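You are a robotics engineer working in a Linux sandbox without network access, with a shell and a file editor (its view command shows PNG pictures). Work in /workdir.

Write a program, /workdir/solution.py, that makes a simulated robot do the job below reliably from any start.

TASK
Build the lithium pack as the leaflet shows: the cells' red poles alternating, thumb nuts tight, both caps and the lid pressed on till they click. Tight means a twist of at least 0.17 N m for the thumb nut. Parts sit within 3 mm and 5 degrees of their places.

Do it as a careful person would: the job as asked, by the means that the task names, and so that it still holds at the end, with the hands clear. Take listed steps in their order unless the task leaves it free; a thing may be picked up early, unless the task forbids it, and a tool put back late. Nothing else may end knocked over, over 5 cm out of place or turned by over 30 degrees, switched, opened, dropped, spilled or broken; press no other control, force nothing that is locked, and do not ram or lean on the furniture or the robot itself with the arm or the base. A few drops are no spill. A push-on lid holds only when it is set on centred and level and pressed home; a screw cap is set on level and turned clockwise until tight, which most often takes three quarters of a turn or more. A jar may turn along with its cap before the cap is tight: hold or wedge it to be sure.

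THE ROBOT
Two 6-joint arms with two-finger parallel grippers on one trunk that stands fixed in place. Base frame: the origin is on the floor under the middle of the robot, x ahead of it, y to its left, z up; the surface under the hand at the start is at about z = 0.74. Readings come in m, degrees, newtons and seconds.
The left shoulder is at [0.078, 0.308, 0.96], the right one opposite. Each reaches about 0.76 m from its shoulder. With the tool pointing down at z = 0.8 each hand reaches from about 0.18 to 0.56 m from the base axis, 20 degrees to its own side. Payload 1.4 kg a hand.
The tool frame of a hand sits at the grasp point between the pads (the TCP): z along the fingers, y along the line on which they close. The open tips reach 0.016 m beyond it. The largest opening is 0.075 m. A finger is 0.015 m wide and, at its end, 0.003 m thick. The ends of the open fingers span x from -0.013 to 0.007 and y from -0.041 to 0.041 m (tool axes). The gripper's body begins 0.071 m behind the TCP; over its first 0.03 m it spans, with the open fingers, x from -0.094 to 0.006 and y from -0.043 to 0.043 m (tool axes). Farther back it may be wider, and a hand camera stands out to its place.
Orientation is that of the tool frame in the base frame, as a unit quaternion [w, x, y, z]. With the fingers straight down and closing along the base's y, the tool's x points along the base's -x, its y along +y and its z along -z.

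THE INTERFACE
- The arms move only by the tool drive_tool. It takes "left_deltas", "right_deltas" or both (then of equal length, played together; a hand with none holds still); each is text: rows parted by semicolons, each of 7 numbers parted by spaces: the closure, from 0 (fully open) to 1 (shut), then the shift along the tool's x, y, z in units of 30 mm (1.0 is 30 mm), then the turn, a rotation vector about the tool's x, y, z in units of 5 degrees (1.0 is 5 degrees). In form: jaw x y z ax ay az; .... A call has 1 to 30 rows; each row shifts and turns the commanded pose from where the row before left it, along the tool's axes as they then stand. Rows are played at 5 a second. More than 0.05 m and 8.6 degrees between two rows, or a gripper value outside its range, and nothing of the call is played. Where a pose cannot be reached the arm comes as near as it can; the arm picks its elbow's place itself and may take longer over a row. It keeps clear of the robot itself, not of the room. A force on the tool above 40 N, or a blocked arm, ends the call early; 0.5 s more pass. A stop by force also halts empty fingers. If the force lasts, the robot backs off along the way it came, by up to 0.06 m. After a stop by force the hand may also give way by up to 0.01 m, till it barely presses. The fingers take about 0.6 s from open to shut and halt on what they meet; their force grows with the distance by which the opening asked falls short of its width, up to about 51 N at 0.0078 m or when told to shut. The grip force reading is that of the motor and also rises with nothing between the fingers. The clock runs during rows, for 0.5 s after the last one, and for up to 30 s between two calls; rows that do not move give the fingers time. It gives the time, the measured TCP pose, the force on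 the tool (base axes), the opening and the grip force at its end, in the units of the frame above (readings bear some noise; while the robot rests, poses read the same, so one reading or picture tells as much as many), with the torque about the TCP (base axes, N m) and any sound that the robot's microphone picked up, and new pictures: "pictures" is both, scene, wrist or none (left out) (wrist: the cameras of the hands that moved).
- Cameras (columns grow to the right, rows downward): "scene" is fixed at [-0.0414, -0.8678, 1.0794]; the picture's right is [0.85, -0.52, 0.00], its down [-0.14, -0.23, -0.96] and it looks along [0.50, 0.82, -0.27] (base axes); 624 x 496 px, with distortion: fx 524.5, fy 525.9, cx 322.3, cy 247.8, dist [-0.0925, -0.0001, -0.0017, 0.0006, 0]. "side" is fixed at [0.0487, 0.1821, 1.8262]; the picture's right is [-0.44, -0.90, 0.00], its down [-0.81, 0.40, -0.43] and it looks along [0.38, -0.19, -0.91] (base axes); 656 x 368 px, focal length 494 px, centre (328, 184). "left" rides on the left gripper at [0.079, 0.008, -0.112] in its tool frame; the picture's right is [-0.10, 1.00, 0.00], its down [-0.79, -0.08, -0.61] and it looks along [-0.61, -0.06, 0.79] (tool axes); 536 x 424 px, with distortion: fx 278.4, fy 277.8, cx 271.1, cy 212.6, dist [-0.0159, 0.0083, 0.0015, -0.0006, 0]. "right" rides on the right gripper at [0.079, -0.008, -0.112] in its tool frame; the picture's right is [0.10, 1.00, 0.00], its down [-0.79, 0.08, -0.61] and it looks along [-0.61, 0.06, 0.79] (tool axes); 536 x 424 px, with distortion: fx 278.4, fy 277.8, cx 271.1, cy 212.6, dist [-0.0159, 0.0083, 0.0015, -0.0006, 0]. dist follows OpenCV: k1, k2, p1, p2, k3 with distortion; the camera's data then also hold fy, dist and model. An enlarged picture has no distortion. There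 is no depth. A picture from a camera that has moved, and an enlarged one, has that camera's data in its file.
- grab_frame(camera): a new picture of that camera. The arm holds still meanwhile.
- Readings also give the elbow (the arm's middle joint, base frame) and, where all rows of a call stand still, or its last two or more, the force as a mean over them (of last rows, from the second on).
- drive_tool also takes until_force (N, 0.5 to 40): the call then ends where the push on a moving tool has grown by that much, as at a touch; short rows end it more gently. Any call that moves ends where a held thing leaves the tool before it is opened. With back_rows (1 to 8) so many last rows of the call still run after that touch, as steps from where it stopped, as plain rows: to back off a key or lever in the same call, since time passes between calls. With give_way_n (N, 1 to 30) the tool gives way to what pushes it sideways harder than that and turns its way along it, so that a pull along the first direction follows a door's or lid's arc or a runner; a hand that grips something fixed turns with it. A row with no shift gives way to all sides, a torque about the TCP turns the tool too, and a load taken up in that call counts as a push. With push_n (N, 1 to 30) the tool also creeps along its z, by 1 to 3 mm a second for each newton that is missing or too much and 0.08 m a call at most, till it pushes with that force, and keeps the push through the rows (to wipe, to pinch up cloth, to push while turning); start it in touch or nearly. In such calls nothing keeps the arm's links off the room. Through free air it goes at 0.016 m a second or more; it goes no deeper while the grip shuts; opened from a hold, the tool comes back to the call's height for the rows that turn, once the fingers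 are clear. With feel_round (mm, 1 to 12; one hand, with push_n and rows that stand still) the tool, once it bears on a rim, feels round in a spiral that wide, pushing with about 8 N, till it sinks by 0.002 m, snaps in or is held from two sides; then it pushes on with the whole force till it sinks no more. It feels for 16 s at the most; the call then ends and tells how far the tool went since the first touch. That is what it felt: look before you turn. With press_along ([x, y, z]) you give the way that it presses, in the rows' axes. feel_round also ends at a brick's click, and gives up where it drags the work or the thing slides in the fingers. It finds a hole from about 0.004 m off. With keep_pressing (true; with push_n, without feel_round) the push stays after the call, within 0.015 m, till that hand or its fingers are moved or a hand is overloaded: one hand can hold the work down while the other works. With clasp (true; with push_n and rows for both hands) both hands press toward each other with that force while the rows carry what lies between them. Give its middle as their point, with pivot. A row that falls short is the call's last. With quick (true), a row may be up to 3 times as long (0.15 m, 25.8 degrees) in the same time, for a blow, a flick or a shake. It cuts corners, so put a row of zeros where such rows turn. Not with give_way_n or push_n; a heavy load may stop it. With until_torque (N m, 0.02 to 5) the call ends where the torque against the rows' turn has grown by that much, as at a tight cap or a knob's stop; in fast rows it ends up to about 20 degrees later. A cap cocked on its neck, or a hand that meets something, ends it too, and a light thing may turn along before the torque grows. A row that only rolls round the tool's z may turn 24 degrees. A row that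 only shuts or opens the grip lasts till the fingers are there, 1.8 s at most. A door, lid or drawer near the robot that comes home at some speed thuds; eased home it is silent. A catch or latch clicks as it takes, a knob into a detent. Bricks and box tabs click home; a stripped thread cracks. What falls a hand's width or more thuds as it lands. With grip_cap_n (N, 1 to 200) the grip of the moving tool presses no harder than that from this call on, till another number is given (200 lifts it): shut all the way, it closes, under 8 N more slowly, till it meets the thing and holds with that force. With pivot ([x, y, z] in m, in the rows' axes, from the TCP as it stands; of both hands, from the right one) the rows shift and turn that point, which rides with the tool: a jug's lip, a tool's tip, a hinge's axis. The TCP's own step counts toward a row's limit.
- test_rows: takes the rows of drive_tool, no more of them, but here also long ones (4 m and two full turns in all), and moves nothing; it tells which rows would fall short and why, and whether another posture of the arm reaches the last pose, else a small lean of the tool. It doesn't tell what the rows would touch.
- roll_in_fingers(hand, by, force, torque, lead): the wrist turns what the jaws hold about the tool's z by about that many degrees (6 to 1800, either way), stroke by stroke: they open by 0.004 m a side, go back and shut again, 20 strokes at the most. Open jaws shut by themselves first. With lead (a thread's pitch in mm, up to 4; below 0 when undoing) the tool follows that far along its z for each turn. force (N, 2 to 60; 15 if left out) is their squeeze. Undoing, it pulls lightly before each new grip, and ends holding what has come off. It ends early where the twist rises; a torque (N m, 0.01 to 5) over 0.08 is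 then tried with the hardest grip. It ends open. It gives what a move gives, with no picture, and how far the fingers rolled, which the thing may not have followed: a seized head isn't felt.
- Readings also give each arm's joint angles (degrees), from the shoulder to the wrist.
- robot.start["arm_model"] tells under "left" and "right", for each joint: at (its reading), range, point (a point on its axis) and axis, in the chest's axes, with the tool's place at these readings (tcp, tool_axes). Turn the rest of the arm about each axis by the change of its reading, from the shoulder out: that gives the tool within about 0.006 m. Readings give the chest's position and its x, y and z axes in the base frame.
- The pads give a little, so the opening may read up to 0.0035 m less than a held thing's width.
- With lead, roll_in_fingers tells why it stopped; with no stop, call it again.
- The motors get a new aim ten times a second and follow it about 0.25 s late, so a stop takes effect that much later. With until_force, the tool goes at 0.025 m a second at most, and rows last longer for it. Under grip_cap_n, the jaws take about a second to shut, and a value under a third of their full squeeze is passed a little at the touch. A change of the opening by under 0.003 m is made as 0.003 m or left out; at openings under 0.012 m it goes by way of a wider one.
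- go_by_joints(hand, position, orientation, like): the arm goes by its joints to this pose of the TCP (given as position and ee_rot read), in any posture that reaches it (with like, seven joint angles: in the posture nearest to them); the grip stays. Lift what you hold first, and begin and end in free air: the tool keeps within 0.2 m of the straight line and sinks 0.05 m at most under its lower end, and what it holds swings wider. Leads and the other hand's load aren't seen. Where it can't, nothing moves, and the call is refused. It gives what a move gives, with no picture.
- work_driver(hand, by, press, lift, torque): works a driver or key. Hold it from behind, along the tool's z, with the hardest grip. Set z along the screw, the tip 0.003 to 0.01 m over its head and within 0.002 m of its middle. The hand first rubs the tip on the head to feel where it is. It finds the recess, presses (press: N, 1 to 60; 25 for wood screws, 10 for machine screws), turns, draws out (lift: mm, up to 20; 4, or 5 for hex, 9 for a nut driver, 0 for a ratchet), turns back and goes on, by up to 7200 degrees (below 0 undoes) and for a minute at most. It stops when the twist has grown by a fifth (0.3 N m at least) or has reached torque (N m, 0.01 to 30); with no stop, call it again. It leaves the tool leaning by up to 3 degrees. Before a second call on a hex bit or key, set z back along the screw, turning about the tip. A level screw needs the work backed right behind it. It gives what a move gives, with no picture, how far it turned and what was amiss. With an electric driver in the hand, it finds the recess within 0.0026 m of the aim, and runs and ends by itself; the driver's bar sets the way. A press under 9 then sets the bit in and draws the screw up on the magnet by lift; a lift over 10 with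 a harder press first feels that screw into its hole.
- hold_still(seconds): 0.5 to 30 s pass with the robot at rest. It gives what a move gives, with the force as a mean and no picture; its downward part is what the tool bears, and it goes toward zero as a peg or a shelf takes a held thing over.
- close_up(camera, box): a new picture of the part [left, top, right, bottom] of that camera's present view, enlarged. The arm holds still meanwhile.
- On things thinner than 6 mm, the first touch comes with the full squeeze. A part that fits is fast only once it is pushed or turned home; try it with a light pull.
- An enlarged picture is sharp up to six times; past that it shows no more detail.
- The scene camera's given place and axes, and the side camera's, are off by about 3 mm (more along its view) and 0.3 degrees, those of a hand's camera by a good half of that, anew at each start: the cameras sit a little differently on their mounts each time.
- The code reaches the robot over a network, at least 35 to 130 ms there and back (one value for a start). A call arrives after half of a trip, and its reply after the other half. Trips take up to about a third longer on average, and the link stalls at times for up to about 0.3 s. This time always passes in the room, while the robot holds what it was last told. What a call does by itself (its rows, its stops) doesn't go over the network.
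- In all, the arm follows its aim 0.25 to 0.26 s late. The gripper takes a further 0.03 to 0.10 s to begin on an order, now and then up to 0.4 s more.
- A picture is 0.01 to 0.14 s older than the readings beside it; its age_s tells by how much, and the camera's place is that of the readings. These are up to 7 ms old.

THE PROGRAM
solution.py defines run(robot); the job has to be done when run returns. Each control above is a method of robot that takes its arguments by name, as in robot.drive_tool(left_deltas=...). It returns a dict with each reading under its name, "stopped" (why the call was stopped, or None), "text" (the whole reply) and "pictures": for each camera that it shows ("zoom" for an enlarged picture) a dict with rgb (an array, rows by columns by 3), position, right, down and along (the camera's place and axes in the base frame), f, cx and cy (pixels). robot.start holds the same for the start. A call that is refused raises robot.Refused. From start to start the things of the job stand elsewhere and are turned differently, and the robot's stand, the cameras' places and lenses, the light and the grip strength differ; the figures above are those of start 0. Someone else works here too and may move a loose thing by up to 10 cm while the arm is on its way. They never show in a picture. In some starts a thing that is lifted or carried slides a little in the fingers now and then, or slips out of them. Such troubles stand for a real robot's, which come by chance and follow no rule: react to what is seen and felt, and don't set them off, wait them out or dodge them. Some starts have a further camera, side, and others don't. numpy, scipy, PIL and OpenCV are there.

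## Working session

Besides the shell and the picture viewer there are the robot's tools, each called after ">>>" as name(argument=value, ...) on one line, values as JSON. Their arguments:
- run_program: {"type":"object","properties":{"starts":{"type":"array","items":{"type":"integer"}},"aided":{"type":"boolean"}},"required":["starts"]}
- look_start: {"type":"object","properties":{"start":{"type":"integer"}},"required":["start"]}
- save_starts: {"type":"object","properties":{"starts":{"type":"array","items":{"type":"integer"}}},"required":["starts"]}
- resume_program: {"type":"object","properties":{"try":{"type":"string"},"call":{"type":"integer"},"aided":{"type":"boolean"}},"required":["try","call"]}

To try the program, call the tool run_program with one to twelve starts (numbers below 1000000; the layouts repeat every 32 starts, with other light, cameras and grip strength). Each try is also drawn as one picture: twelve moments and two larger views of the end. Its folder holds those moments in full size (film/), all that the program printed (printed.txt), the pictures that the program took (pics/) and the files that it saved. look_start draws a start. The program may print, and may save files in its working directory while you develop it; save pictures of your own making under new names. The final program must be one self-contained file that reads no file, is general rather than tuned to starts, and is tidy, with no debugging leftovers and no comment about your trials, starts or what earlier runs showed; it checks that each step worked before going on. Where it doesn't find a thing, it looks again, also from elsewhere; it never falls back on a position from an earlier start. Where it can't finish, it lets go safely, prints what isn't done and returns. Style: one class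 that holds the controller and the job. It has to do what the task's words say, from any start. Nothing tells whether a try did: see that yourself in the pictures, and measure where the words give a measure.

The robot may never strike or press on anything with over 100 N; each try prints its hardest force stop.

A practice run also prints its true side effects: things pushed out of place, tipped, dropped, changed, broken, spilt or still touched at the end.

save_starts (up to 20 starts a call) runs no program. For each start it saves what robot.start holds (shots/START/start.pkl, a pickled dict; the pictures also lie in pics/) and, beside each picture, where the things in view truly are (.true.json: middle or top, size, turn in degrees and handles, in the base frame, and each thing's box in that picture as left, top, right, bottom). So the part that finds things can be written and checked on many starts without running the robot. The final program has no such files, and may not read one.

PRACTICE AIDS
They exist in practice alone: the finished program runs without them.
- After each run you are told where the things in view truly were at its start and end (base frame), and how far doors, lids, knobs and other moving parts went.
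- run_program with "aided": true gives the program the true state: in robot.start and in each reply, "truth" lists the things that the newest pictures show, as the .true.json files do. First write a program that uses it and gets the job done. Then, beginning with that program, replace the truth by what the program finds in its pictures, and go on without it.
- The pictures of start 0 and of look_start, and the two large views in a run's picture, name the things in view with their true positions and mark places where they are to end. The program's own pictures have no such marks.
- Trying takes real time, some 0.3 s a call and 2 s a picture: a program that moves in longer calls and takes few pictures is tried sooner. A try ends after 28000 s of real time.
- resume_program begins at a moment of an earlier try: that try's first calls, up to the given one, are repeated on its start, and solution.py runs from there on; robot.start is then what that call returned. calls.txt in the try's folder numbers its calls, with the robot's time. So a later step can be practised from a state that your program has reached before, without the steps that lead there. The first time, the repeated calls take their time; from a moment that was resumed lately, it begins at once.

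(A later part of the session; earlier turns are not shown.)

```bash
cd /workdir && sed -n 1,260p src/60_class.py
```

```text
# ---------------------------------------------------------------- the controller and the job

ON_TABLE = scatter(0, 0, 0.25, 0.1, 0.1, 0)
OFFSETS, PLAY, SAG, STAND, MOUNT = (slice(k, k + 6) for k in range(0, 30, 6))
ARM_ERRORS = np.r_[np.array([0.3, 0.5, 0.35, 4, 1.3, 3.2, 0.06, 0.08, 0.05, 0.08, 0.08, 0.1, 0, 0.02, 0.05, 0.08, 0.17, 0]) * DEG,
                   np.sqrt(np.diag(scatter(20, 6, 4, 0.17, 0.55, 0.28))), np.sqrt(np.diag(scatter(1.3, 1.3, 2.2, 0.2, 0.2, 0.2)))]
USUAL_SAG, USUAL_STAND = np.array([[0, 0.08, 0.07, 0.7, 1.06, 0], [0, 0, 0, 0, -0.88, 0]]) * DEG
BACKLASH = np.array([0.12, 0, 0, 0, 0.05, 0.02]) * DEG
# Viewpoints of the left hand (x, y, z, yaw, outward tilt); the right hand's are mirrored.
VIEWPOINTS = [(0.25, 0.10, 1.00, -10, -8), (0.33, 0.11, 1.00, -20, 14), (0.34, 0.27, 0.98, -100, 0), (0.38, 0.38, 1.00, 10, 16),
              (0.33, 0.27, 0.98, 80, 0), (0.25, 0.42, 1.00, 25, -8)]
PARKED = (0.20, 0.50, 1.00, 50, 0)
by_cost = attrgetter("cost")


class PackBuilder:
    def __init__(self, robot):
        self.robot = robot
        self.shapes = {kind: assemble(solids) for kind, solids in SOLIDS.items()}
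        self.skins = {kind: skin(solids) for kind, solids in SOLIDS.items()}
        self.hands = [self.new_hand(name, number) for number, name in enumerate(("left", "right"))]
        kinds = [kind for kind, count in STOCK.items() for _ in range(count)]
        self.things = [Record(name=f"{kind} {k}", kind=kind, parent=None, pose=np.eye(4), known=False, lost=False, trace=None, misses=0,
                              columns=slice(60 + 6 * k, 66 + 6 * k)) for k, kind in enumerate(kinds)]
        self.case, self.rack = self.things[:2]
        self.body = Record(name="body", kind="body", parent=None, pose=np.eye(4))
        self.covariance = np.zeros((60 + 6 * len(kinds),) * 2)
        self.seats = [Record(name=f"{kind} at ({x}, {y})", kind=kind, pose=planar(x * MM, y * MM, z * MM, yaw * DEG),
                             part=None, fast=False, done=False) for kind, x, y, z, yaw in LEAFLET]
        self.table, self.clicked, self.tried, self.dice = None, False, [], np.random.default_rng(0)
        self.doubt_arms()

    def new_hand(self, name, number):
        start = self.robot.start
        points = np.array(start["arm_model"][name]["point"]) + start["chest position"]
        hand = Record(name=name, side=1 - 2 * number, base=np.r_[points[0, :2], points[1, 2]], parent=None, held=None,
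                      columns=slice(30 * number, 30 * number + 30), errors=np.zeros(30), lash=np.zeros(6), trim=np.zeros(6), weight=0.0,
                      aim=self.reading(start, name), opening=start[name + "_opening"], jaw=0.0, white=None,
                      posture=start[name + "_joint angles"], adrift=False)
        hand.mount = inv(hand.aim) @ self.picture_pose(start["pictures"][name])
        hand.joints = hand.wanted = joints_for(hand.base, hand.aim)
        return hand

    @staticmethod
    def reading(reply, name):
        return rigid(reply[name + "_position"], Rotation.from_quat(np.roll(reply[name + "_ee_rot"], -1)).as_rotvec())

    @staticmethod
    def picture_pose(picture):
        axes = np.c_[picture["right"], picture["down"], picture["along"]]
        return rigid(picture["position"], Rotation.from_matrix(axes).as_rotvec())

    def of_kind(self, kind):
        return [thing for thing in self.things if thing.kind == kind]

    # ------------------------------------------------------------ the filter

    def doubt_arms(self):
        """Starts the arms' errors afresh: large in each joint, but small at the tool in a usual pose."""
        self.covariance[:] = 0
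        for hand in self.hands:
            hand.errors[:] = 0
            hand.errors[SAG], hand.errors[STAND] = USUAL_SAG, USUAL_STAND
            self.covariance[hand.columns, hand.columns] = np.diag(ARM_ERRORS**2)
            now, hand.joints = hand.joints, joints_for(hand.base, rigid(hand.base + [0.32, 0, -0.1]) @ DOWN)
            self.refresh(hand)
            rows = (adjoint(inv(hand.pose)) @ hand.jacobian)[:3]
            shared = self.covariance @ rows.T
            self.covariance -= shared @ solve(rows @ shared + np.eye(3) * (2 * MM)**2, shared.T)
            self.joints_now(hand, now)

    def loads(self, hand, joints):
        """The torques on the joints from the arm itself, and from what the hand bears."""
        frames = chain(hand.base, joints)
        middle = apply(hand.held.pose, np.array([[0, 0, 0.05]])) if hand.held else np.zeros((1, 3))
        return own_torques(frames), torques(frames, apply(frames[..., 6, :, :], middle)[..., 0, :], hand.weight)

    def bend(self, hand, joints):
        """By how much the true joint angles exceed their readings."""
        return hand.errors[OFFSETS] + hand.errors[PLAY] + hand.lash + hand.errors[SAG] * sum(self.loads(hand, joints))

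    @staticmethod
    def stand(hand):
        return rigid(hand.base) @ motion(hand.errors[STAND]) @ rigid(-hand.base)

    def refresh(self, hand):
        """Works out the true tool and camera poses, and how they depend on the arm's errors."""
        frames = self.stand(hand) @ chain(hand.base, hand.joints + self.bend(hand, hand.joints))
        hand.pose, hand.camera = frames[6], frames[6] @ hand.mount @ motion(hand.errors[MOUNT])
        axes = (frames[:6, :3, :3] @ AXES[..., None])[..., 0]
        screws = np.c_[np.cross(frames[:6, :3, 3], axes), axes].T
        hand.jacobian = np.zeros((6, len(self.covariance)))
        hand.jacobian[:, hand.columns][:, :24] = np.c_[screws, screws, screws * sum(self.loads(hand, hand.joints)),
                                                       adjoint(rigid(hand.base))]

    def joints_now(self, hand, joints):
        """Takes in new joint readings; the play in the joints is the less known the more they moved."""
        moved = abs(joints - hand.joints)
        kept = np.exp(-moved.sum() / 0.6 - moved / (1.0 * DEG))
        columns = np.arange(len(self.covariance))[hand.columns][PLAY]
        hand.errors[PLAY] *= kept
        self.covariance[columns] *= kept[:, None]
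        self.covariance[:, columns] *= kept
        self.covariance[columns, columns] += (1 - kept**2) * ARM_ERRORS[PLAY]**2
        hand.lash = np.clip(hand.lash + hand.joints - joints, -BACKLASH, BACKLASH)
        hand.joints = joints
        self.refresh(hand)

    def world(self, thing):
        return self.world(thing.parent) @ thing.pose if thing.parent else thing.pose

    def jacobian(self, thing):
        """How a thing's place in the world depends on the filter's state."""
        if hasattr(thing, "jacobian"):
            return thing.jacobian
        rows = self.jacobian(thing.parent).copy() if thing.parent else np.zeros((6, len(self.covariance)))
        if thing.columns:
            rows[:, thing.columns] = adjoint(self.world(thing))
        return rows

    def attach(self, thing, parent, pose, spread):
        """Gives a thing a new parent (the table, a hand, the rack or the case) and pose on it."""
        thing.parent, thing.pose, thing.known, thing.misses = parent, pose, True, 0
        self.covariance[thing.columns] = self.covariance[:, thing.columns] = 0
        self.loosen(thing, spread)

    def hand_over(self, thing, parent, ideal, kept, spread, frame=np.eye(4)):
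        """Passes a thing to a new parent.  Seen at a frame on it, only the kept parts of its offset from an ideal pose remain."""
        place = self.world(thing) @ frame
        offset = twist(inv((self.world(parent) if parent else np.eye(4)) @ ideal @ frame) @ place) * kept
        change = np.eye(len(self.covariance))
        change[thing.columns] = (adjoint(frame) @ np.diag(kept) @ adjoint(inv(place))
                                 @ (self.jacobian(thing) - (self.jacobian(parent) if parent else 0)))
        self.covariance = change @ self.covariance @ change.T
        thing.parent, thing.pose = parent, ideal @ frame @ motion(offset) @ inv(frame)
        self.loosen(thing, adjoint(frame) @ spread @ adjoint(frame).T)

    def loosen(self, thing, spread):
        free = np.r_[np.ones(5), thing.kind not in ROUND]
        self.covariance[thing.columns, thing.columns] += spread * np.outer(free, free)

    def foresee(self, hand, thing):
        """A thing's pose in the camera, with its dependence on the state."""
        rows = self.jacobian(thing) - hand.jacobian
        rows[:, hand.columns][:, MOUNT] -= adjoint(hand.camera)
        return inv(hand.camera) @ self.world(thing), adjoint(inv(self.world(thing))) @ rows

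    def correct(self, rows, fit):
        """Updates the whole state by one thing's fit."""
        shared = self.covariance @ rows.T
        gain = shared @ inv(np.eye(6) + fit.information @ rows @ shared)
        change = gain @ fit.pull
        self.covariance -= gain @ fit.information @ shared.T
        self.covariance = (self.covariance + self.covariance.T) / 2
        for thing in self.things:
            thing.pose = thing.pose @ motion(change[thing.columns])
        for hand in self.hands:
            hand.errors += change[hand.columns]
            self.refresh(hand)

    # ------------------------------------------------------------ seeing

    def take_picture(self, hand, box=None):
        if box is None:
            picture = self.robot.grab_frame(camera=hand.name)["pictures"][hand.name]
        else:
            picture = self.robot.close_up(camera=hand.name, box=[int(v) for v in box])["pictures"]["zoom"]
        return self.develop(hand, picture)

    def develop(self, hand, picture):
        rgb, lens = picture["rgb"], np.array([picture["f"], picture.get("fy", picture["f"]), picture["cx"] - 0.5, picture["cy"] - 0.5])
        if "dist" in picture:
            matrix = np.array([[lens[0], 0, lens[2]], [0, lens[1], lens[3]], [0, 0, 1]])
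            rgb = cv2.undistort(rgb, matrix, np.array(picture["dist"], float))
        return Record(hand=hand, lens=lens, rgb=rgb.astype(np.float32), raw=rgb, opening=hand.opening, seen=[],
                      whole=(np.zeros(2, int), np.array(rgb.shape[1::-1])),
                      joints=joints_for(hand.base, self.picture_pose(picture) @ inv(hand.mount)))

    def prepare(self, view):
        """Sorts a picture's colours and masks out the gripper."""
        hand = view.hand
        self.joints_now(hand, view.joints)
        view.shades = shades(view.raw, hand.white)
        view.gripper = assemble(gripper_solids(view.opening))
        items = [(view.gripper, inv(hand.camera) @ hand.pose)] + self.items(view, [hand.held] if hand.held else [])
        view.blocked = self.widen(render(view.lens, view.whole, items).owner == 0, 3 + view.lens[0] / 280)

    @staticmethod
    def widen(mask, pixels):
        return cv2.dilate(mask.astype(np.uint8), np.ones((2 * int(pixels) + 1,) * 2, np.uint8)) > 0

    def items(self, view, things):
        return [(self.shapes[thing.kind], inv(view.hand.camera) @ self.world(thing)) for thing in things]

    def others(self, thing=None):
        """The known things but for this one and what rides on it."""
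        return [t for t in self.things if t.known and t is not thing and (thing is None or t.parent is not thing)]

    def riders(self, thing):
        return [t for t in self.things if t.parent is thing]

    def surface(self, thing, company):
        """The skin of a thing together with that of others, in its axes."""
        parts = [self.skins[thing.kind]]
        for other in company:
            points, pose = self.skins[other.kind], inv(self.world(thing)) @ self.world(other)
            parts.append(np.c_[apply(pose, points[:, :3]), points[:, 3:6] @ pose[:3, :3].T, points[:, 6:]])
        return np.vstack(parts)

    def marks(self, view, thing, pose, reach):
        """The outline of a thing at a pose, as far as nothing hides it."""
        if thing.kind == "fingers":
            shape, around, blocked = view.gripper, [], np.zeros_like(view.blocked)
            blocked[int(view.lens[3]) + 25:] = True
        else:
            shape, blocked = self.shapes[thing.kind], view.blocked
            around = [(self.shapes[t.kind], pose @ t.pose) for t in self.riders(thing)] + self.items(view, self.others(thing) + [self.body])
        pixels = project(view.lens, apply(pose, shape.corners))
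        low, high = np.clip([pixels.min(0) - 7 - reach, pixels.max(0) + 8 + reach], 1, view.whole[1] - 1).astype(int)
        if (high - low).min() < 12:
            return None
        scene = render(view.lens, (low, high), [(shape, pose)] + around, 2 if view.lens[0] < 500 else 1)
        marks = outline(view, shape, pose, scene, blocked, reach)
        marks.pose = pose
        return marks if marks.sharp.sum() >= 6 else None

    def align(self, view, thing, guess, spread, step, reach):
        """Fits a thing's edges to the picture, starting a small motion away from its guessed pose."""
        marks, size = None, np.diag([1, 1, 1] + [0.7 * norm(np.ptp(self.shapes.get(thing.kind, view.gripper).corners, axis=0))] * 3)
        for reach in [r for r in (16, 10, 6) if r < 1.3 * reach] + [4, 3]:
            pose = guess @ motion(step)
            if marks is None or norm(size @ twist(inv(marks.pose) @ pose)) * view.lens[0] > 2.5 * pose[2, 3] or reach == 4 < marks.reach / 2:
                marks = self.marks(view, thing, pose, reach)
                if marks is None:
                    return None
                marks.reach = reach
            target, found = find_edges(view, marks, pose, reach)
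            for _ in range(3):
                pose = guess @ motion(step)
                seen = apply(pose, marks.points)
                error = target - (project(view.lens, seen) * marks.normals).sum(1)
                slope = marks.normals * view.lens[:2] / seen[:, 2:]
                slope = np.c_[slope, -(slope * seen[:, :2]).sum(1) / seen[:, 2]] @ pose[:3, :3]
                slope = np.c_[slope, np.cross(marks.points, slope)]
                weight = found / (1 + (error * 5 / reach)**2) / (reach / 6)**2 * min(1, 16 / max(found.sum(), 1))
                information = slope.T @ (slope * weight[:, None])
                pull = information @ step + slope.T @ (weight * error)
                step = spread @ solve(np.eye(6) + information @ spread, pull)
        blur = inv(np.eye(6) + information @ scatter(0.1, 0.1, 0.15, 0.15, 0.15, 0.1))
        close = found & (abs(error) < 0.9 + 0.2 * MM * view.lens[0] / seen[:, 2])
        telling = np.square(slope[:, :3] / norm(slope[:, :3], axis=1)[:, None]) * marks.sharp[:, None]
        return Record(pose=guess @ motion(step), information=blur @ information, pull=blur @ pull, count=marks.sharp.sum(),
                      quality=close[marks.sharp].mean(), weakest=((close @ telling + 1) / (telling.sum(0) + 1)).min())

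    def hidden(self, view, thing, in_front, paints=range(len(PAINTS))):
        """The pixels that the gripper and the other things' paints take up (all of them, or just those before the thing)."""
        others = self.others(thing) + [self.body]
        first = [thing] + self.riders(thing) if in_front else []
        scene = render(view.lens, view.whole, self.items(view, first + others), 0.5)
        taken = self.widen((scene.owner >= len(first)) & np.isin(scene.paint, paints), 1).repeat(2, 0).repeat(2, 1)
```

```bash
cd /workdir && sed -n 260,500p src/60_class.py
```

```text
        taken = self.widen((scene.owner >= len(first)) & np.isin(scene.paint, paints), 1).repeat(2, 0).repeat(2, 1)
        return view.blocked | taken[:view.whole[1][1], :view.whole[1][0]]

    def track(self, view, thing):
        """Looks for a known thing where it should be, then round about.  True if seen, None if out of view."""
        guess, rows = self.foresee(view.hand, thing)
        spread, points = rows @ self.covariance @ rows.T, self.surface(thing, self.riders(thing))
        _, covered, whole = agreement(view, points, guess, view.blocked)
        if covered < 0.15 * whole or covered < 60 or guess[2, 3] > 0.7:
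            return None
        slack = (scatter(5, 5, 5, 5, 5, 5) if thing.parent in self.hands else
                 scatter(2, 2, 3, 2, 2, 3) if thing.parent else own_axes(thing.pose, scatter(7, 7, 0, 0, 0, 7)))
        slack[5, 5] *= thing.kind not in ROUND
        rim = norm(points[:, :2], axis=1).max()
        best = Record(merit=0.36)
        for added, doubt in ((0 * slack, 0), (slack, 0.12), (9 * slack, 0.2))[:2 + (thing.parent in self.hands)]:
            wide, step = 3 * spread + 0.015 * slack + added, np.zeros(6)
            reach = 2 * np.sqrt(np.diag(wide) @ np.repeat([1, rim**2], 3) / 2) * view.lens[0] / guess[2, 3]
            if reach > 12:
                hidden = self.hidden(view, thing, True)
                step = best_step(lambda steps: agreement(view, points, guess @ motion(steps), hidden)[0], wide)
            fit = self.align(view, thing, guess, wide, step, min(reach, 9))
            if fit and fit.count >= 10:
                best = max(best, Record(merit=min(fit.weakest, fit.quality - 0.09) - doubt, fit=fit, added=added), key=attrgetter("merit"))
            elif not doubt:
                return None
            if best.merit > 0.5:
                break
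        if hasattr(best, "fit"):
            surprise = solve(np.eye(6) + best.fit.information @ spread, best.fit.pull)
            if surprise @ spread @ surprise > 30:
                self.loosen(thing, np.maximum(slack, best.added))
            self.correct(rows, best.fit)
            thing.misses = 0
            view.seen.append(thing)
            return True
        _, covered, whole = agreement(view, points, guess, self.hidden(view, thing, True))
        return False if covered > 0.5 * whole and guess[2, 3] < 0.5 else None

    def register(self, view):
        """Where the camera's place is in doubt, finds it roughly by all that stands on the table."""
        sights = [(agreement(view, self.skins[t.kind], self.foresee(view.hand, t)[0], view.blocked)[1], t)
                  for t in self.others() if t.parent not in self.hands]
        sights = [t for covered, t in sorted(sights, key=lambda sight: -sight[0]) if covered > 50]
        if len(sights) > 1:
            guess, rows = self.foresee(view.hand, sights[0])
            spread, points = rows @ self.covariance @ rows.T, self.surface(sights[0], sights[1:])
            if np.trace(spread[:3, :3]) > (5 * MM)**2:
                step = best_step(lambda steps: agreement(view, points, guess @ motion(steps), view.blocked)[0], 2 * spread, 700)
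                information = inv(scatter(4, 4, 4, 1.5, 1.5, 1.5))
                self.correct(rows, Record(information=information, pull=information @ step))

    def track_fingers(self, view):
        """The open fingers show how the camera sits on the hand."""
        fingers = Record(name="fingers", kind="fingers", parent=view.hand, pose=np.eye(4), columns=None)
        guess, rows = self.foresee(view.hand, fingers)
        fit = self.align(view, fingers, guess, 3 * rows @ self.covariance @ rows.T, np.zeros(6), 9)
        if fit and fit.quality > 0.5:
            blur = inv(np.eye(6) + fit.information @ scatter(0.8, 0.8, 0.8, 1, 1, 1))
            self.correct(rows, Record(information=blur @ fit.information, pull=blur @ fit.pull))

    def discover(self, view, thing, farthest=0.82):
        """Searches the picture's unexplained part for a thing whose place is not known."""
        paint, sign, radius = (LOST_SIGNS if thing.lost else SIGNS)[thing.kind]
        paint, pitch, last = PAINTS.index(paint), max(4, radius / 5) * MM, thing.pose
        spots = np.stack(np.meshgrid(np.arange(0.13, farthest, pitch), np.arange(-0.72, 0.72, pitch), TABLE + sign[2] * MM), -1)[:, :, 0]
        hidden = self.hidden(view, thing, False, [paint] if thing.lost else range(len(PAINTS)))
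        seen = apply(inv(view.hand.camera), spots)
        shade, inside = pick(np.where(hidden, -1, view.shades), project(view.lens, seen))
        near = np.any([norm(spots[..., :2] - hand.base[:2], axis=2) < 0.71 for hand in self.hands], 0) & (norm(seen, axis=2) < 0.62)
        likeness = LIKENESS[shade, paint] * (inside & (shade >= 0) & near)
        patch = np.subtract(*(cv2.GaussianBlur(likeness, (0, 0), radius * MM / pitch * k) for k in (0.5, 1.6)))
        peaks = np.argwhere((patch > 0.15) & (patch == cv2.dilate(patch, np.ones((7, 7)))))
        for row, column in sorted(peaks, key=lambda peak: -patch[tuple(peak)])[:6]:
            finds = []
            for pose, spread in self.places(view, thing, spots[row, column], hidden):
                if thing in (self.case, self.rack) and np.cos(heading(pose) - heading(last)) < 0:
                    pose = pose @ planar(0, 0, 0, np.pi)
                self.attach(thing, None, pose, spread)
                if thing.kind in ("case", "cell"):
                    self.face(thing, [view])
                guess, rows = self.foresee(view.hand, thing)
                fit = self.align(view, thing, guess, rows @ self.covariance @ rows.T, np.zeros(6), 9)
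                if fit and fit.count >= 20 and fit.quality > 0.6 and self.stands_free(view, thing, fit):
                    finds.append(Record(cost=fit.count * (0.6 - fit.quality), pose=thing.pose, spread=spread, rows=rows, fit=fit))
            if finds:
                best = min(finds, key=by_cost)
                self.attach(thing, None, best.pose, best.spread)
                self.correct(best.rows, best.fit)
                for rider in self.riders(thing):
                    rider.known = True
                view.seen.append(thing)
                return True
        thing.pose, thing.known = last, False
        return False

    def places(self, view, thing, spot, hidden):
        """The poses at which a thing fills a patch seen towards a spot.  A lost part may rest in any way, also on other things."""
        _, sign, radius = (LOST_SIGNS if thing.lost else SIGNS)[thing.kind]
        eye, points = view.hand.camera[:3, 3], self.surface(thing, self.riders(thing))
        decks = [other for other in self.others(thing) if thing.lost and other.kind in DECKS]
        for rest, deck in product(GRIPS[thing.kind].rests if thing.lost else [np.eye(4)], [None] + decks):
            middle = apply(rest, np.array([sign]) * MM)[0]
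            level = self.world(deck)[2, 3] + DECKS[deck.kind] * MM if deck else TABLE
            origin, rest = rigid(eye + (spot - eye) * (eye[2] - level - middle[2]) / (eye[2] - spot[2])), rigid(-middle) @ rest
            if deck and apart(thing.kind, origin @ rest, deck.kind, self.world(deck)) > MM:
                continue
            ground = scatter(0, 0, 4, 6, 6, 0) if deck else ON_TABLE
            roam = scatter(radius / 2, radius / 2, 0, 0, 0, 120 * (thing.kind not in ROUND or abs(rest[2, 2]) < 0.5)) + ground * bool(deck)
            seen = inv(view.hand.camera) @ origin
            step = motion(best_step(lambda steps: agreement(view, points, seen @ motion(steps) @ rest, hidden)[0], roam, 900))
            merit, covered, whole = agreement(view, points, seen @ step @ rest, hidden)
            if covered > 0.6 * whole and merit > 0.15 * covered:
                for yaw in (0, np.pi)[:1 + (abs(rest[2, 2]) < 0.5)]:
                    pose = origin @ step @ planar(0, 0, 0, yaw) @ rest
                    yield pose, own_axes(pose, scatter(15, 15, 0, 0, 0, 15) + ground)

    def stands_free(self, view, thing, fit):
        """A small part has bare table round it, which its drawing on the leaflet has not."""
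        if thing.kind not in SMALL:
            return True
        middle = planar(*footprint(thing.kind, view.hand.camera @ fit.pose)[0], TABLE, np.arange(40) * 9 * DEG)
        ring = apply(inv(view.hand.camera) @ middle, np.array([[0.016, 0, 0], [0.022, 0, 0]]))
        shade, inside = pick(np.where(self.hidden(view, None, False), -1, view.shades), project(view.lens, ring))
        shade = shade[inside & (shade >= 0)]
        grounds = [0] if self.world(thing)[0, 3] > 0.53 else [0, PAINTS.index("white")]
        return fit.quality > 0.75 - 0.1 * thing.lost and (LIKENESS[shade][:, grounds].max(1).mean() > 0.65 if len(shade) > 15 else thing.lost)

    def forget(self, thing):
        """Gives up a thing's place; after the survey, a light part counts as lost and may have toppled."""
        thing.pose, thing.parent, thing.known = self.world(thing), None, False
        if not thing.lost:
            thing.trace = thing.pose[:2, 3]
        thing.lost = thing.kind in TOPPLING and self.table is not None
        for seat in self.seats:
            if seat.part is thing:
                seat.part, seat.fast, seat.done = None, False, False

    def study(self, view, farthest=0.82):
        """Follows the known things in a picture and searches it for the missing ones."""
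        self.prepare(view)
        self.register(view)
        for thing in self.things[::-1]:
            if thing.known and thing.kind in SMALL and not thing.parent and self.clearance(thing.pose[None], CORE, [thing])[0] < -0.004:
                self.forget(thing)
            if thing.known and self.track(view, thing) is False and not any(rider in view.seen for rider in self.riders(thing)):
                thing.misses += 1
                if thing.misses > 1 and not thing.parent and (thing is not self.rack or self.riders(thing)):
                    self.forget(thing)
        for kind in STOCK:
            for thing in sorted(self.of_kind(kind), key=attrgetter("lost"), reverse=True):
                if not thing.known and not thing.parent and not self.discover(view, thing, farthest):
                    break
        return view

    def look(self, hand):
        """Takes and studies a picture.  How a lost part rests is told from an enlarged one."""
        view = self.study(self.take_picture(hand))
        for thing in [thing for thing in view.seen if thing.lost]:
            pixels, size = project(view.lens, apply(self.foresee(hand, thing)[0], self.shapes[thing.kind].corners)), view.whole[1]
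            half = size * np.clip(1.2 * (np.ptp(pixels, axis=0) / size).max(), 0.12, 0.5)
            middle = np.clip(pixels.mean(0), half, size - half)
            enlarged = self.take_picture(hand, np.r_[middle - half, middle + half])
            self.forget(thing)
            self.prepare(enlarged)
            thing.lost = not self.discover(enlarged, thing)
        return view

    def face(self, thing, views):
        """Turns the model of the case or of a cell so that its red marks lie where the pictures show them."""
        marks, votes = self.skins[thing.kind][self.skins[thing.kind][:, 7] == PAINTS.index("red")], np.zeros(2)
        for view in views:
            self.prepare(view)
            both = inv(view.hand.camera) @ thing.pose @ planar(0, 0, 0, np.array([0, np.pi]))
            votes += agreement(view, marks, both, self.hidden(view, thing, True))[0]
        if votes[1] > votes[0] + 15:
            thing.pose = thing.pose @ planar(0, 0, 0, np.pi)
            self.covariance[thing.columns] *= np.tile([-1, -1, 1], 2)[:, None]
            self.covariance[:, thing.columns] *= np.tile([-1, -1, 1], 2)

    def map_table(self, views):
        """The usable table top: from its near edge, where it gets bright, as far as things stand on it."""
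        ahead = np.arange(0.12, 0.4, 0.002)
        spots = np.stack(np.meshgrid(ahead, np.linspace(-0.35, 0.35, 71), TABLE), -1)[:, :, 0]
        sums = np.zeros((2, len(ahead)))
        for view in views:
            self.prepare(view)
            light = (view.raw[..., 1] / view.hand.white[1]) * ~self.hidden(view, None, False)
            light, inside = pick(light, project(view.lens, apply(inv(view.hand.camera), spots)))
            sums += (np.minimum(light, 0.8) * inside).sum(0), (inside & (light > 0)).sum(0)
        light = np.where(sums[1] > 3, sums[0] / (sums[1] + 1e-9), 0.4)
        edge, sideways = ahead[6 + (light[6:] - light[:-6]).argmax()], [self.world(thing)[1, 3] for thing in self.others()]
        self.table = np.array([[max(edge + 0.01, 0.175), min(sideways)], [edge + 0.38, max(sideways)]])

    def survey(self):
        """Pictures the table from both hands, learns the arms' errors and finds all parts."""
        views = []
        for hand in self.hands:
            self.park(hand)
        for hand in self.hands:
            for viewpoint in VIEWPOINTS:
                self.travel(hand, self.viewpoint(hand, *viewpoint))
                views.append(self.take_picture(hand))
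            self.park(hand)
        self.make_out(views)
        return views

    def make_out(self, views):
        now = [hand.joints for hand in self.hands]
        for hand in self.hands:
            pixels = np.vstack([view.raw[:170:4, ::4].reshape(-1, 3) for view in views if view.hand is hand]).astype(float)
            pixels = pixels[pixels[:, 0] > pixels[:, 2]]
            hand.white = np.median(pixels[pixels.sum(1) > np.percentile(pixels.sum(1), 55)], 0)
        for x, spacer in zip((-0.055, 0, 0.055), self.of_kind("spacer")):
            spacer.parent, spacer.pose = self.rack, rigid((x, 0, 0.008))
        for _ in range(2):
            self.doubt_arms()
            for thing in self.things:
                thing.known &= thing.kind not in SMALL
                self.loosen(thing, scatter(0.5, 1, 0.3, 0.3, 0.7, 0.5) if thing.parent else scatter(8, 8, 0, 0, 0, 4) + ON_TABLE)
            for view in views:
                self.prepare(view)
                self.track_fingers(view)
                self.study(view, farthest=0.56)
        for view in views:
            self.study(view)
        if self.case.known:
            self.face(self.case, views)
        self.map_table(views)
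        for hand, joints in zip(self.hands, now):
            self.joints_now(hand, joints)
```

```bash
cd /workdir && cat src/70_motion.py src/75_plan.py
```

```text
    # ------------------------------------------------------------ moving

    @staticmethod
    def viewpoint(hand, x, y, z, yaw, tilt):
        return planar(x, y * hand.side, z, yaw * DEG * hand.side) @ rigid(turn=-tilt * DEG * Y) @ DOWN

    def reach(self, hand, poses):
        """The joint readings at which the tool truly has these poses."""
        joints = joints_for(hand.base, inv(self.stand(hand)) @ poses)
        return joints - self.bend(hand, joints - hand.errors[OFFSETS])

    def tool_at(self, hand, joints):
        return self.stand(hand) @ chain(hand.base, joints + self.bend(hand, joints))[..., 6, :, :]

    def note(self, hand, reply):
        hand.opening = reply[hand.name + "_opening"]
        self.clicked |= any(sound in str(reply.get("heard")) for sound in ("snap", "click"))
        self.joints_now(hand, joints_for(hand.base, self.reading(reply, hand.name)))
        return reply

    def drive(self, hand, steps, **options):
        """Plays small motions of the commanded pose as rows.  A stop, or a row that falls short, sets the command adrift."""
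        units = np.repeat([30 * MM, 5 * DEG], 3)
        for first in range(0, len(steps), 30):
            rows = ";".join(" ".join(f"{v:.5f}" for v in [hand.jaw, *(step / units)]) for step in steps[first:first + 30])
            reply = self.note(hand, self.robot.drive_tool(**{hand.name + "_deltas": rows}, **options))
            hand.adrift |= bool(reply["stopped"]) or "out of reach" in reply["text"]
            if reply["stopped"]:
                hand.wanted = hand.joints
                if options:
                    break
                raise RuntimeError(reply["stopped"])
            for step in steps[first:first + 30]:
                hand.aim = hand.aim @ motion(step)
        return reply

    def aims(self, hand, joints):
        """What to command for these joint angles, given what load and friction hold the soft joints back."""
        return np.clip(joints + hand.trim - self.loads(hand, joints)[1] / STIFFNESS, *FARTHEST_AIMS)

    def anchor(self, hand):
        """Commands the wanted pose outright, so that the rows go on from a known one."""
        hand.trim, hand.adrift = np.zeros(6), False
        hand.aim = chain(hand.base, self.aims(hand, hand.wanted))[6]
        turn = Rotation.from_matrix(hand.aim[:3, :3]).as_quat()
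        try:
            self.note(hand, self.robot.go_by_joints(hand=hand.name, position=hand.aim[:3, 3].tolist(),
                                                    orientation=np.roll(turn, 1).tolist(), like=list(hand.posture)))
        except self.robot.Refused:
            hand.aim = chain(hand.base, hand.joints)[6]

    def follow(self, hand, path, pace=0.04, **options):
        """Moves through joint angles at so many metres a row."""
        if hand.adrift:
            self.anchor(hand)
        path = np.atleast_2d(path)
        pace = np.broadcast_to(pace, len(path))
        fine = self.between(np.c_[np.vstack([joints_for(hand.base, hand.aim), self.aims(hand, path)]), np.r_[pace[0], pace]], 2 * DEG)
        poses = chain(hand.base, fine)[:, 6]
        turns = Rotation.from_matrix((inv(poses[:-1]) @ poses[1:])[:, :3, :3]).magnitude()
        rows = np.r_[0, np.cumsum(np.maximum(norm(np.diff(poses[:, :3, 3], axis=0), axis=1) / fine[1:, 6], turns / (8.2 * DEG)) + 1e-9)]
        share = np.linspace(0, 1, int(1.25 * rows[-1]) + 2)[1:]
        share -= 0.24 * np.sin(2 * np.pi * share) / (2 * np.pi)
        poses = chain(hand.base, np.stack([np.interp(share * rows[-1], rows, column) for column in fine.T], 1))[:, 6]
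        hand.wanted = path[-1]
        return self.drive(hand, [twist(step) for step in inv(np.r_[[hand.aim], poses[:-1]]) @ poses], **options)

    @staticmethod
    def between(corners, gap):
        """A line through joint angles, filled in."""
        return np.vstack([corners[:1]] + [np.linspace(a, b, int(abs(b - a).max() / gap) + 2)[1:] for a, b in zip(corners, corners[1:])])

    def clearance(self, tools, balls, skip=(), extra=()):
        """The least gap round balls that ride on the tool, at each of its poses."""
        points = apply(tools, balls[:, :3])
        gaps = points[..., 2] - TABLE + 3 * MM
        low, high = points.min((0, 1)) - 0.06, points.max((0, 1)) + 0.06
        for thing in self.others() + [self.body, *extra]:
            for dx, dy, z0, z1, x, y in BOXES[thing.kind] * (thing not in skip and thing.parent not in self.hands):
                pose, half = self.world(thing) @ rigid(np.array([x, y, (z0 + z1) / 2]) * MM), np.array([dx, dy, z1 - z0]) * MM / 2
                extent = abs(pose[:3, :3]) @ half
                if (pose[:3, 3] + extent > low).all() and (pose[:3, 3] - extent < high).all():
                    out = abs((points - pose[:3, 3]) @ pose[:3, :3]) - half
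                    gaps = np.minimum(gaps, norm(np.maximum(out, 0), axis=-1) + np.minimum(out.max(-1), 0))
        return (gaps - balls[:, 3]).min(-1)

    def route(self, hand, goal):
        """A clear way to the goal's joint angles, straight or over or round things, with the room along it."""
        ends, dice = np.array([hand.wanted, goal]), np.random.default_rng(0)
        balls, tools = hand_balls(hand.opening), self.tool_at(hand, ends)
        if hand.held:
            balls = np.vstack([balls, np.pad(apply(hand.held.pose, box_points(BOXES[hand.held.kind])), ((0, 0), (0, 1)))])
        room = self.clearance(tools, balls)
        inward = (hand.base - tools[:, :3, 3]) * [1, 1, 0]
        inward /= norm(inward, axis=1)[:, None]
        detours = [up * Z + back * inward for up, back in sorted(product((0, 0.02, 0.04, 0.07, 0.1, 0.14, 0.19), (0, 0.05, 0.1)), key=sum)]
        detours += [dice.normal(0.06 * Z, 0.05, (2, 3)) for _ in range(40)]
        ways = []
        for detour in detours:
            vias = np.clip(self.reach(hand, rigid(detour) @ tools), *(LIMITS + [[3 * DEG], [-3 * DEG]]))
            path = self.between([ends[0], *vias, ends[1]], 1.5 * DEG)
            poses = self.tool_at(hand, path)
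            away, gaps = norm(poses[:, None, :3, 3] - tools[:, :3, 3], axis=2), self.clearance(poses, balls)
            aside = norm(poses[:, None, :2, 3] - tools[:, :2, 3], axis=2)
            if (gaps > min(0.008, room.min() - 0.006)).all():
                ways.append(Record(path=path, gaps=gaps, cost=(np.minimum(0.028, (room - 0.003 + 0.1 * away + 0.3 * aside).min(1)) - gaps).max()))
                if ways[-1].cost < 0:
                    break
        if not ways:
            raise RuntimeError(f"no clear way for the {hand.name} hand")
        return min(ways, key=by_cost)

    def travel(self, hand, pose):
        """Goes through free air, slowly where things are near, and checks that the arm got there."""
        way = self.route(hand, np.clip(self.reach(hand, pose), *(LIMITS + [[DEG], [-DEG]])))
        hand.trim = np.zeros(6)
        self.follow(hand, way.path, np.clip(0.6 * way.gaps, 0.014, 0.03 if hand.held else 0.045))
        drift = twist(inv(chain(hand.base, hand.wanted)[6]) @ chain(hand.base, hand.joints)[6])
        hand.adrift |= norm(drift[:3]) > 0.008 or norm(drift[3:]) > 3 * DEG
        if norm(drift[:3]) > 0.03:
            hand.wanted = hand.joints
            raise RuntimeError(f"the {hand.name} arm fell short")

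    def above(self, hand, pose, height):
        """A pose raised by a height, or as far as the arm reaches."""
        poses = rigid(np.linspace(0, height, 12)[:, None] * Z) @ pose
        return poses[np.r_[leeway(self.reach(hand, poses[1:])) > 2 * DEG, False].argmin()]

    def glide(self, hand, pose, pace=0.012):
        """Goes straight to a pose."""
        start = self.tool_at(hand, hand.wanted)
        shares = np.linspace(0, 1, int(norm((pose - start)[:3, 3]) / 0.008) + 2)[1:]
        path = self.reach(hand, blend(start, pose, shares))
        if leeway(path[-1]) < -7 * DEG:
            raise RuntimeError(f"the {hand.name} arm does not reach")
        return self.follow(hand, path, pace)

    @staticmethod
    def near(hand, pose, slack, point):
        """Whether a frame on the tool lies within slack of where it would with the tool at a pose."""
        shift, turn = (hand.pose @ point - pose @ point)[:3, 3], twist(inv(pose) @ hand.pose)[3:]
        return norm(shift[:2]) < slack and abs(shift[2]) < slack + 1.5 * MM and norm(turn) < 0.6 * DEG + slack / 0.15

    def settle(self, hand, pose, slack, point=np.eye(4), strain=2.5 * DEG):
        """Nudges the tool towards a pose until it is near."""
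        for _ in range(5):
            if self.near(hand, pose, slack, point):
                return
            hand.trim = np.clip(hand.trim + 0.7 * (hand.wanted - hand.joints), -strain, strain)
            self.glide(hand, pose)

    def bear(self, hand, weight):
        """Stays in place while the hand takes up a weight, or presses down with a negative one."""
        hand.weight = weight
        return self.follow(hand, hand.wanted, 0.01)

    def relax(self, hand):
        """Takes the strain out of the arm where it is."""
        hand.wanted, hand.trim = hand.joints, np.zeros(6)
        self.bear(hand, 0.0)

    def set_jaws(self, hand, opening):
        hand.jaw = float(np.clip(1 - opening / WIDEST, 0, 1))
        return self.drive(hand, np.zeros((1, 6)))

    def park(self, hand):
        pose = self.viewpoint(hand, *PARKED)
        if norm(hand.pose[:3, 3] - pose[:3, 3]) > 0.03:
            self.travel(hand, pose)

    def employ(self, hand):
        """Gets the other hand out of this one's way."""
        self.park(self.hands[hand is self.hands[0]])

    # ------------------------------------------------------------ planning

    def ease(self, hand, kind, poses, seated=False):
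        """The cost of each turn and grasp on a kind at each pose; infinite where the arm cannot lift it there."""
        grip, screwing = GRIPS[kind], kind == "nut" and seated
        tools, balls = poses[..., None, None, :, :] @ grip.turns[:, None] @ grip.poses, hand_balls(opening_for(kind, grip.widths.max()))
        tilts, costs = np.arccos(np.clip(-tools[..., 2, 2], -1, 1)) / DEG, np.full(tools.shape[:-2], np.inf)
        fair = (tilts < (5 if screwing else 62)) & (~grip.hinged | lies_flat(poses)[..., None, None])
        fair[fair] = (tools[fair][:, 2] @ np.c_[balls[:, :3], np.ones(len(balls))].T - balls[:, 3]).min(1) > TABLE
        if fair.any():
            tools = tools[fair]
            outward = (tools[:, :3, 3] - hand.base) * [1, 1, 0]
            tools = rigid(outward * (4 + grip.weight / 2) * MM / norm(outward, axis=1)[:, None]) @ tools
            poses = [tools, raised(tools, grip.rise if seated else grip.bite + LIFT)]
            joints = self.reach(hand, np.array(poses + [tools @ planar(0, 0, 0, turn * DEG) for turn in (-45, 45) * screwing]))
            spare, stretch = leeway(joints).min(0), np.maximum(0, -joints[..., 2].min(0) / (15 * DEG) - 2.4)
            effort = (tilts[fair] / 20)**4 + 3 * stretch**2 if seated else (tilts[fair] / 30)**2 + stretch**2
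            costs[fair] = np.where(spare > 2 * DEG, effort + 2 * np.maximum(0, 1 - spare / (12 * DEG)), np.inf)
        return costs + grip.costs

    def options(self, hand, thing, pose, seated=False, skew=np.eye(4), skip=(), extra=()):
        """Like ease, for one pose, and with what stands round it.  A grasp that was tried there before costs more."""
        grip, costs = GRIPS[thing.kind], self.ease(hand, thing.kind, pose @ skew, seated)
        for width in set(grip.widths):
            turn, grasp = np.nonzero(np.isfinite(costs) & (grip.widths == width))
            if len(turn):
                tools = pose @ skew @ grip.turns[turn] @ grip.poses[grasp]
                gaps, sight = (self.clearance(tools, balls, (thing, *skip), extra)
                               for balls in (hand_balls(opening_for(thing.kind, width, skew)), SIGHT))
                tries = sum(abs((tools - tool) * [1, 1, 1, 25]).max((1, 2)) < 0.3 for tool in self.tried)
                costs[turn, grasp] += np.where(gaps > (0 if seated else 2 * MM),
                                               3 * np.maximum(0, 1 - gaps / 0.008) + 8 * (sight < 0) + 2 * tries, np.inf)
        return costs

    def takes(self, thing, skip=(), extra=()):
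        """Each hand's costs of taking a thing, with the least skew that brings it into reach."""
        grip = GRIPS[thing.kind]
        if thing.parent in self.hands:
            return [np.where((hand is thing.parent) & (np.arange(len(grip.poses)) == thing.grasp), 0, np.inf)[None] for hand in self.hands], np.eye(4)
        found = []
        for skew in grip.skews if thing.parent is None and thing.pose[2, 2] > 0.9 else grip.skews[:1]:
            costs = [self.options(hand, thing, self.world(thing), thing.parent is self.case, skew, skip, extra) for hand in self.hands]
            found.append((np.min(costs) + 20 * norm(twist(skew)[3:] * [2, 2, 1]), costs, skew))
            if np.isfinite(found[0][0]):
                break
        return min(found, key=lambda option: option[0])[1:]

    def goal(self, seat):
        """A seat's pose in the case; small parts go where the cells' studs really are."""
        if seat.kind not in SMALL:
            return seat.pose
        studs = np.vstack([apply(other.part.pose, STUDS) for other in self.seats if other.kind == "cell"])
        holes = apply(seat.pose, np.outer((-0.025, 0.025) if seat.kind == "bar" else (0,), X))
        studs = studs[norm(holes[:, None] - studs, axis=2).argmin(1)]
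        x, y, _ = studs[-1] - studs[0]
        return planar(*studs.mean(0)[:2], seat.pose[2, 3], np.arctan2(y, x))

    @staticmethod
    def transfer(hand, thing, takes, puts, spot=None, skew=np.eye(4)):
        """The cheapest way of carrying a thing in one grasp, from the costs of taking and of putting it."""
        grip, costs = GRIPS[thing.kind], takes.min(0) + puts.min(0)
        grasp = costs.argmin()
        take, put = (grip.turns[end[:, grasp].argmin()] @ grip.poses[grasp] for end in (takes, puts))
        return Record(cost=costs[grasp], hand=hand, thing=thing, spot=spot, skew=skew, grasp=grasp, take=take, put=put)

    def on_table(self, kind, poses):
        middle, edges = footprint(kind, poses)
        return ((middle - abs(edges).sum(-1) > self.table[0]) & (middle + abs(edges).sum(-1) < self.table[1])).all(-1)

    def free_spots(self, thing, keep_off):
        """Poses for a thing on the bare table; for one that is not upright, in all its rests."""
        grip, dice = GRIPS[thing.kind], self.dice
        rests = grip.rests[:1 if self.world(thing)[2, 2] > 0.9 else None]
        spots = planar(*dice.uniform(*self.table, (20000, 2)).T, TABLE, dice.uniform(-np.pi, np.pi, 20000)) @ dice.choice(rests, 20000)
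        spots = spots[self.on_table(thing.kind, spots)]
        for kind, pose, margin in [*keep_off, *((t.kind, self.world(t), 0.065 if t is self.case else 0.022) for t in self.others(thing))]:
            spots = spots[apart(thing.kind, spots, kind, pose) > margin]
        return spots[:30000 * len(rests) // len(grip.turns) // len(grip.poses)]

    def uprising(self, cell):
        """A move that hinges a flat cell up on its bottom edge, which may slide along.  The tool turns with it as far as it can."""
        grip, start, angles = GRIPS["cell"], cell.pose, np.linspace(0, 86, 12) * DEG
        along, moves = start[:3, 2] * [1, 1, 0], []
        edge, turns = rigid(start[:3, 3] - 0.018 * Z), np.outer(angles, np.cross(along, Z))
        for hand, slide in product(self.hands, (0, 0.02, 0.04, 0.06, 0.09, 0.13)):
            poses = rigid(np.outer(np.minimum(angles / 0.8, 1), slide * along)) @ edge @ rigid(turn=turns) @ inv(edge) @ start
            crowding = sum(apart("cell", poses[-1], other.kind, self.world(other)) < 0.003 for other in self.others(cell))
            studs, costs = apply(poses, 0.11 * Z[None])[:, 0], self.options(hand, cell, start)[0]
            for grasp, share in product(np.flatnonzero(np.isfinite(costs)), (1, 0.85, 0.7, 0.55)):
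                tools = rigid(studs, share * turns) @ rigid(-studs[0]) @ start @ grip.poses[grasp]
                if leeway(self.reach(hand, tools)).min() > 0 and self.clearance(tools, hand_balls(WIDEST), [cell]).min() > 0:
                    moves.append(Record(cost=costs[grasp] + RELAY + 20 * (crowding + 1 - share + abs(slide - 0.02)), hand=hand, thing=cell,
                                        spot=poses[-1], skew=np.eye(4), grasp=grasp, take=grip.poses[grasp], tools=tools))
        return min(moves, key=by_cost, default=Record(cost=np.inf))

    def relay(self, thing, onward=None, keep_off=()):
        """A transfer to a free spot from which the thing can be taken on, at the onward costs by hand and grasp.

        A toppled thing may need further relays until it is upright."""
        if thing.kind == "cell" and lies_flat(self.world(thing)):
            return self.uprising(thing)
        grip, start, spots = GRIPS[thing.kind], self.world(thing), self.free_spots(thing, keep_off)
        onward = [costs.min(0) for costs in onward] if onward else [np.where(grip.poses[:, 2, 2] < -0.8, 0, np.inf)] * 2
        takes, skew = self.takes(thing)
        if np.isinf(takes).all() or not len(spots):
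            return Record(cost=np.inf)

        def cheapest(theres, ends):
            return np.min([(there + end).min(-1) for there, end in zip(theres, ends)], 0)

        easy = [self.ease(hand, thing.kind, spots).min(1) for hand in self.hands]
        for _ in range(2 * (start[2, 2] < 0.9)):
            further = RELAY + cheapest(easy, onward)[:, None]
            onward = [np.minimum(end, (there + further).min(0)) for there, end in zip(easy, onward)]
        detour, moves = RELAY + 8 * norm(spots[:, :3, 3] - start[:3, 3], axis=1), []
        costs = cheapest(easy, [take.min(0) for take in takes]) + cheapest(easy, onward) + detour
        for k in costs.argsort()[:min(12, np.isfinite(costs).sum())]:
            there = [self.options(hand, thing, spots[k]) for hand in self.hands]
            moves.append(min((self.transfer(hand, thing, *ends, spots[k], skew) for hand, *ends in zip(self.hands, takes, there)), key=by_cost))
            moves[-1].cost += cheapest([costs.min(0) for costs in there], onward) + detour[k]
        return min(moves, key=by_cost, default=Record(cost=np.inf))

    def loose(self, kind=None):
        return [t for t in self.others() if t.kind in GRIPS and t is not self.case and kind in (None, t.kind)
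                and not any(seat.part is t and seat.done for seat in self.seats)]

    def hinders(self, other, part):
        """Whether there would be more grasps on a part without another thing."""
        return np.isfinite(self.takes(part, [other])[0]).any(1).sum() > np.isfinite(self.takes(part)[0]).any(1).sum()

    def plan(self, seat):
        """The next transfer towards filling a seat: straight to it, by way of the table, or of a thing that is in the way."""
        parts = [seat.part] if seat.part else self.loose(seat.kind)
        if not parts:
            return None
        puts = [self.options(hand, parts[0], self.case.pose @ self.goal(seat), True) for hand in self.hands]
        moves = [self.transfer(hand, part, self.options(hand, part, self.world(part), part.parent is self.case), put)
                 for part in parts for hand, put in zip(self.hands, puts)]
        if seat.part:
            return min((move for move in moves if np.isfinite(move.cost)), key=by_cost, default=None)
        if min(map(by_cost, moves)) > RELAY + 5:
            moves += [self.relay(part, puts) for part in parts]
        for part, other in product(parts, self.loose()):
            if np.isinf(min(map(by_cost, moves))) and other.parent is None and other is not part and self.hinders(other, part):
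                start, margin = self.world(part), 0.055 + BOUNDS[other.kind][1, 2]
                inward = min((hand.base * [1, 1, 0] - start[:3, 3] * [1, 1, 0] for hand in self.hands), key=norm)
                moves.append(self.relay(other, keep_off=[(part.kind, rigid(share * inward) @ start, margin) for share in (0, 0.15, 0.3)]))
        best = min(moves, key=by_cost)
        return best if np.isfinite(best.cost) else None

    def convenience(self, poses, margin):
        """What it costs to build the pack with the case at each of these poses, or by a margin farther off."""
        total, radii, left = 0, np.arange(0.15, 0.72, 0.0075), self.hands[0]
        for kind in dict.fromkeys(seat.kind for seat in self.seats if not seat.done):
            seats, yaws = [seat for seat in self.seats if seat.kind == kind], np.arange(0, 360 / len(GRIPS[kind].turns), 7.5) * DEG
            grid = planar(left.base[0] + radii[:, None], left.base[1], TABLE + seats[0].pose[2, 3], yaws + 0 * radii[:, None])
            table = np.minimum(self.ease(left, kind, grid, True).min((2, 3)), 100)
            far = [np.mean([np.isinf(self.ease(hand, kind, self.world(part))).all() for part in self.loose(kind)] or [0]) for hand in self.hands]
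            for seat in seats:
                goals, costs = poses @ seat.pose, []
                for hand, share in zip(self.hands, far):
                    x, y = (goals[:, :2, 3] - hand.base[:2]).T
                    rows = np.minimum(np.searchsorted(radii, np.hypot(x, y) + margin), len(radii) - 1)
                    columns = (heading(goals) - np.arctan2(y, x)) // (7.5 * DEG) + [[0], [1]]
                    costs.append(table[rows, columns.astype(int) % len(yaws)].max(0) + RELAY * share)
                total += np.min(costs, 0) * (not seat.done)
        return total

    def plan_case(self):
        """A slide of the case to where the hands reach all its seats, with what stands in its way; None if it may stay."""
        start, shares = self.case.pose, np.linspace(0, 1, 9)
        steps = np.array(list(product(np.arange(-14, 5) * 0.015, np.arange(-20, 21) * 0.015, np.arange(-12, 13) * 7.5 * DEG)))
        poses = planar(*(start[:2, 3] + steps[:, :2]).T, start[2, 3], heading(start) + steps[:, 2])
        fitting = self.on_table("case", poses) & steps.any(1)
        steps, poses = steps[fitting], poses[fitting]
        stay, *costs = self.convenience(np.r_[[start], poses], np.r_[0.002, np.full(len(poses), 0.010)])
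        costs = np.array(costs) + 2 * RELAY + 60 * norm(steps[:, :2], axis=1) + 6 * abs(steps[:, 2])
        ways = np.array([start[0, 3], start[1, 3], heading(start)]) + steps[:, None] * shares[:, None]
        ways = planar(ways[..., 0], ways[..., 1], start[2, 3], ways[..., 2])
        standing = [thing for thing in self.others(self.case) if thing.parent is None]
        gaps = np.array([apart("case", ways, thing.kind, thing.pose) for thing in standing])
        blocking = (gaps[..., 1:] < np.minimum(0.015, gaps[..., :1] - MM)).any(2) | (gaps[..., -1] < np.minimum(0.025, gaps[..., 0] - MM))
        costs += np.array([{"rack": 1000, "lid": 2 * RELAY}.get(thing.kind, RELAY) for thing in standing]) @ blocking
        takes = [self.options(hand, self.case, start) for hand in self.hands]
        for k in costs.argsort()[:min(200, (costs < stay).sum())]:
            along = [take + self.ease(hand, "case", ways[k]).max(0) for hand, take in zip(self.hands, takes)]
            move = min((self.transfer(hand, self.case, both, both, ways[k]) for hand, both in zip(self.hands, along)), key=by_cost)
            if np.isfinite(move.cost):
                move.blockers = [thing for thing, blocks in zip(standing, blocking[:, k]) if blocks]
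                return move
        return None
```

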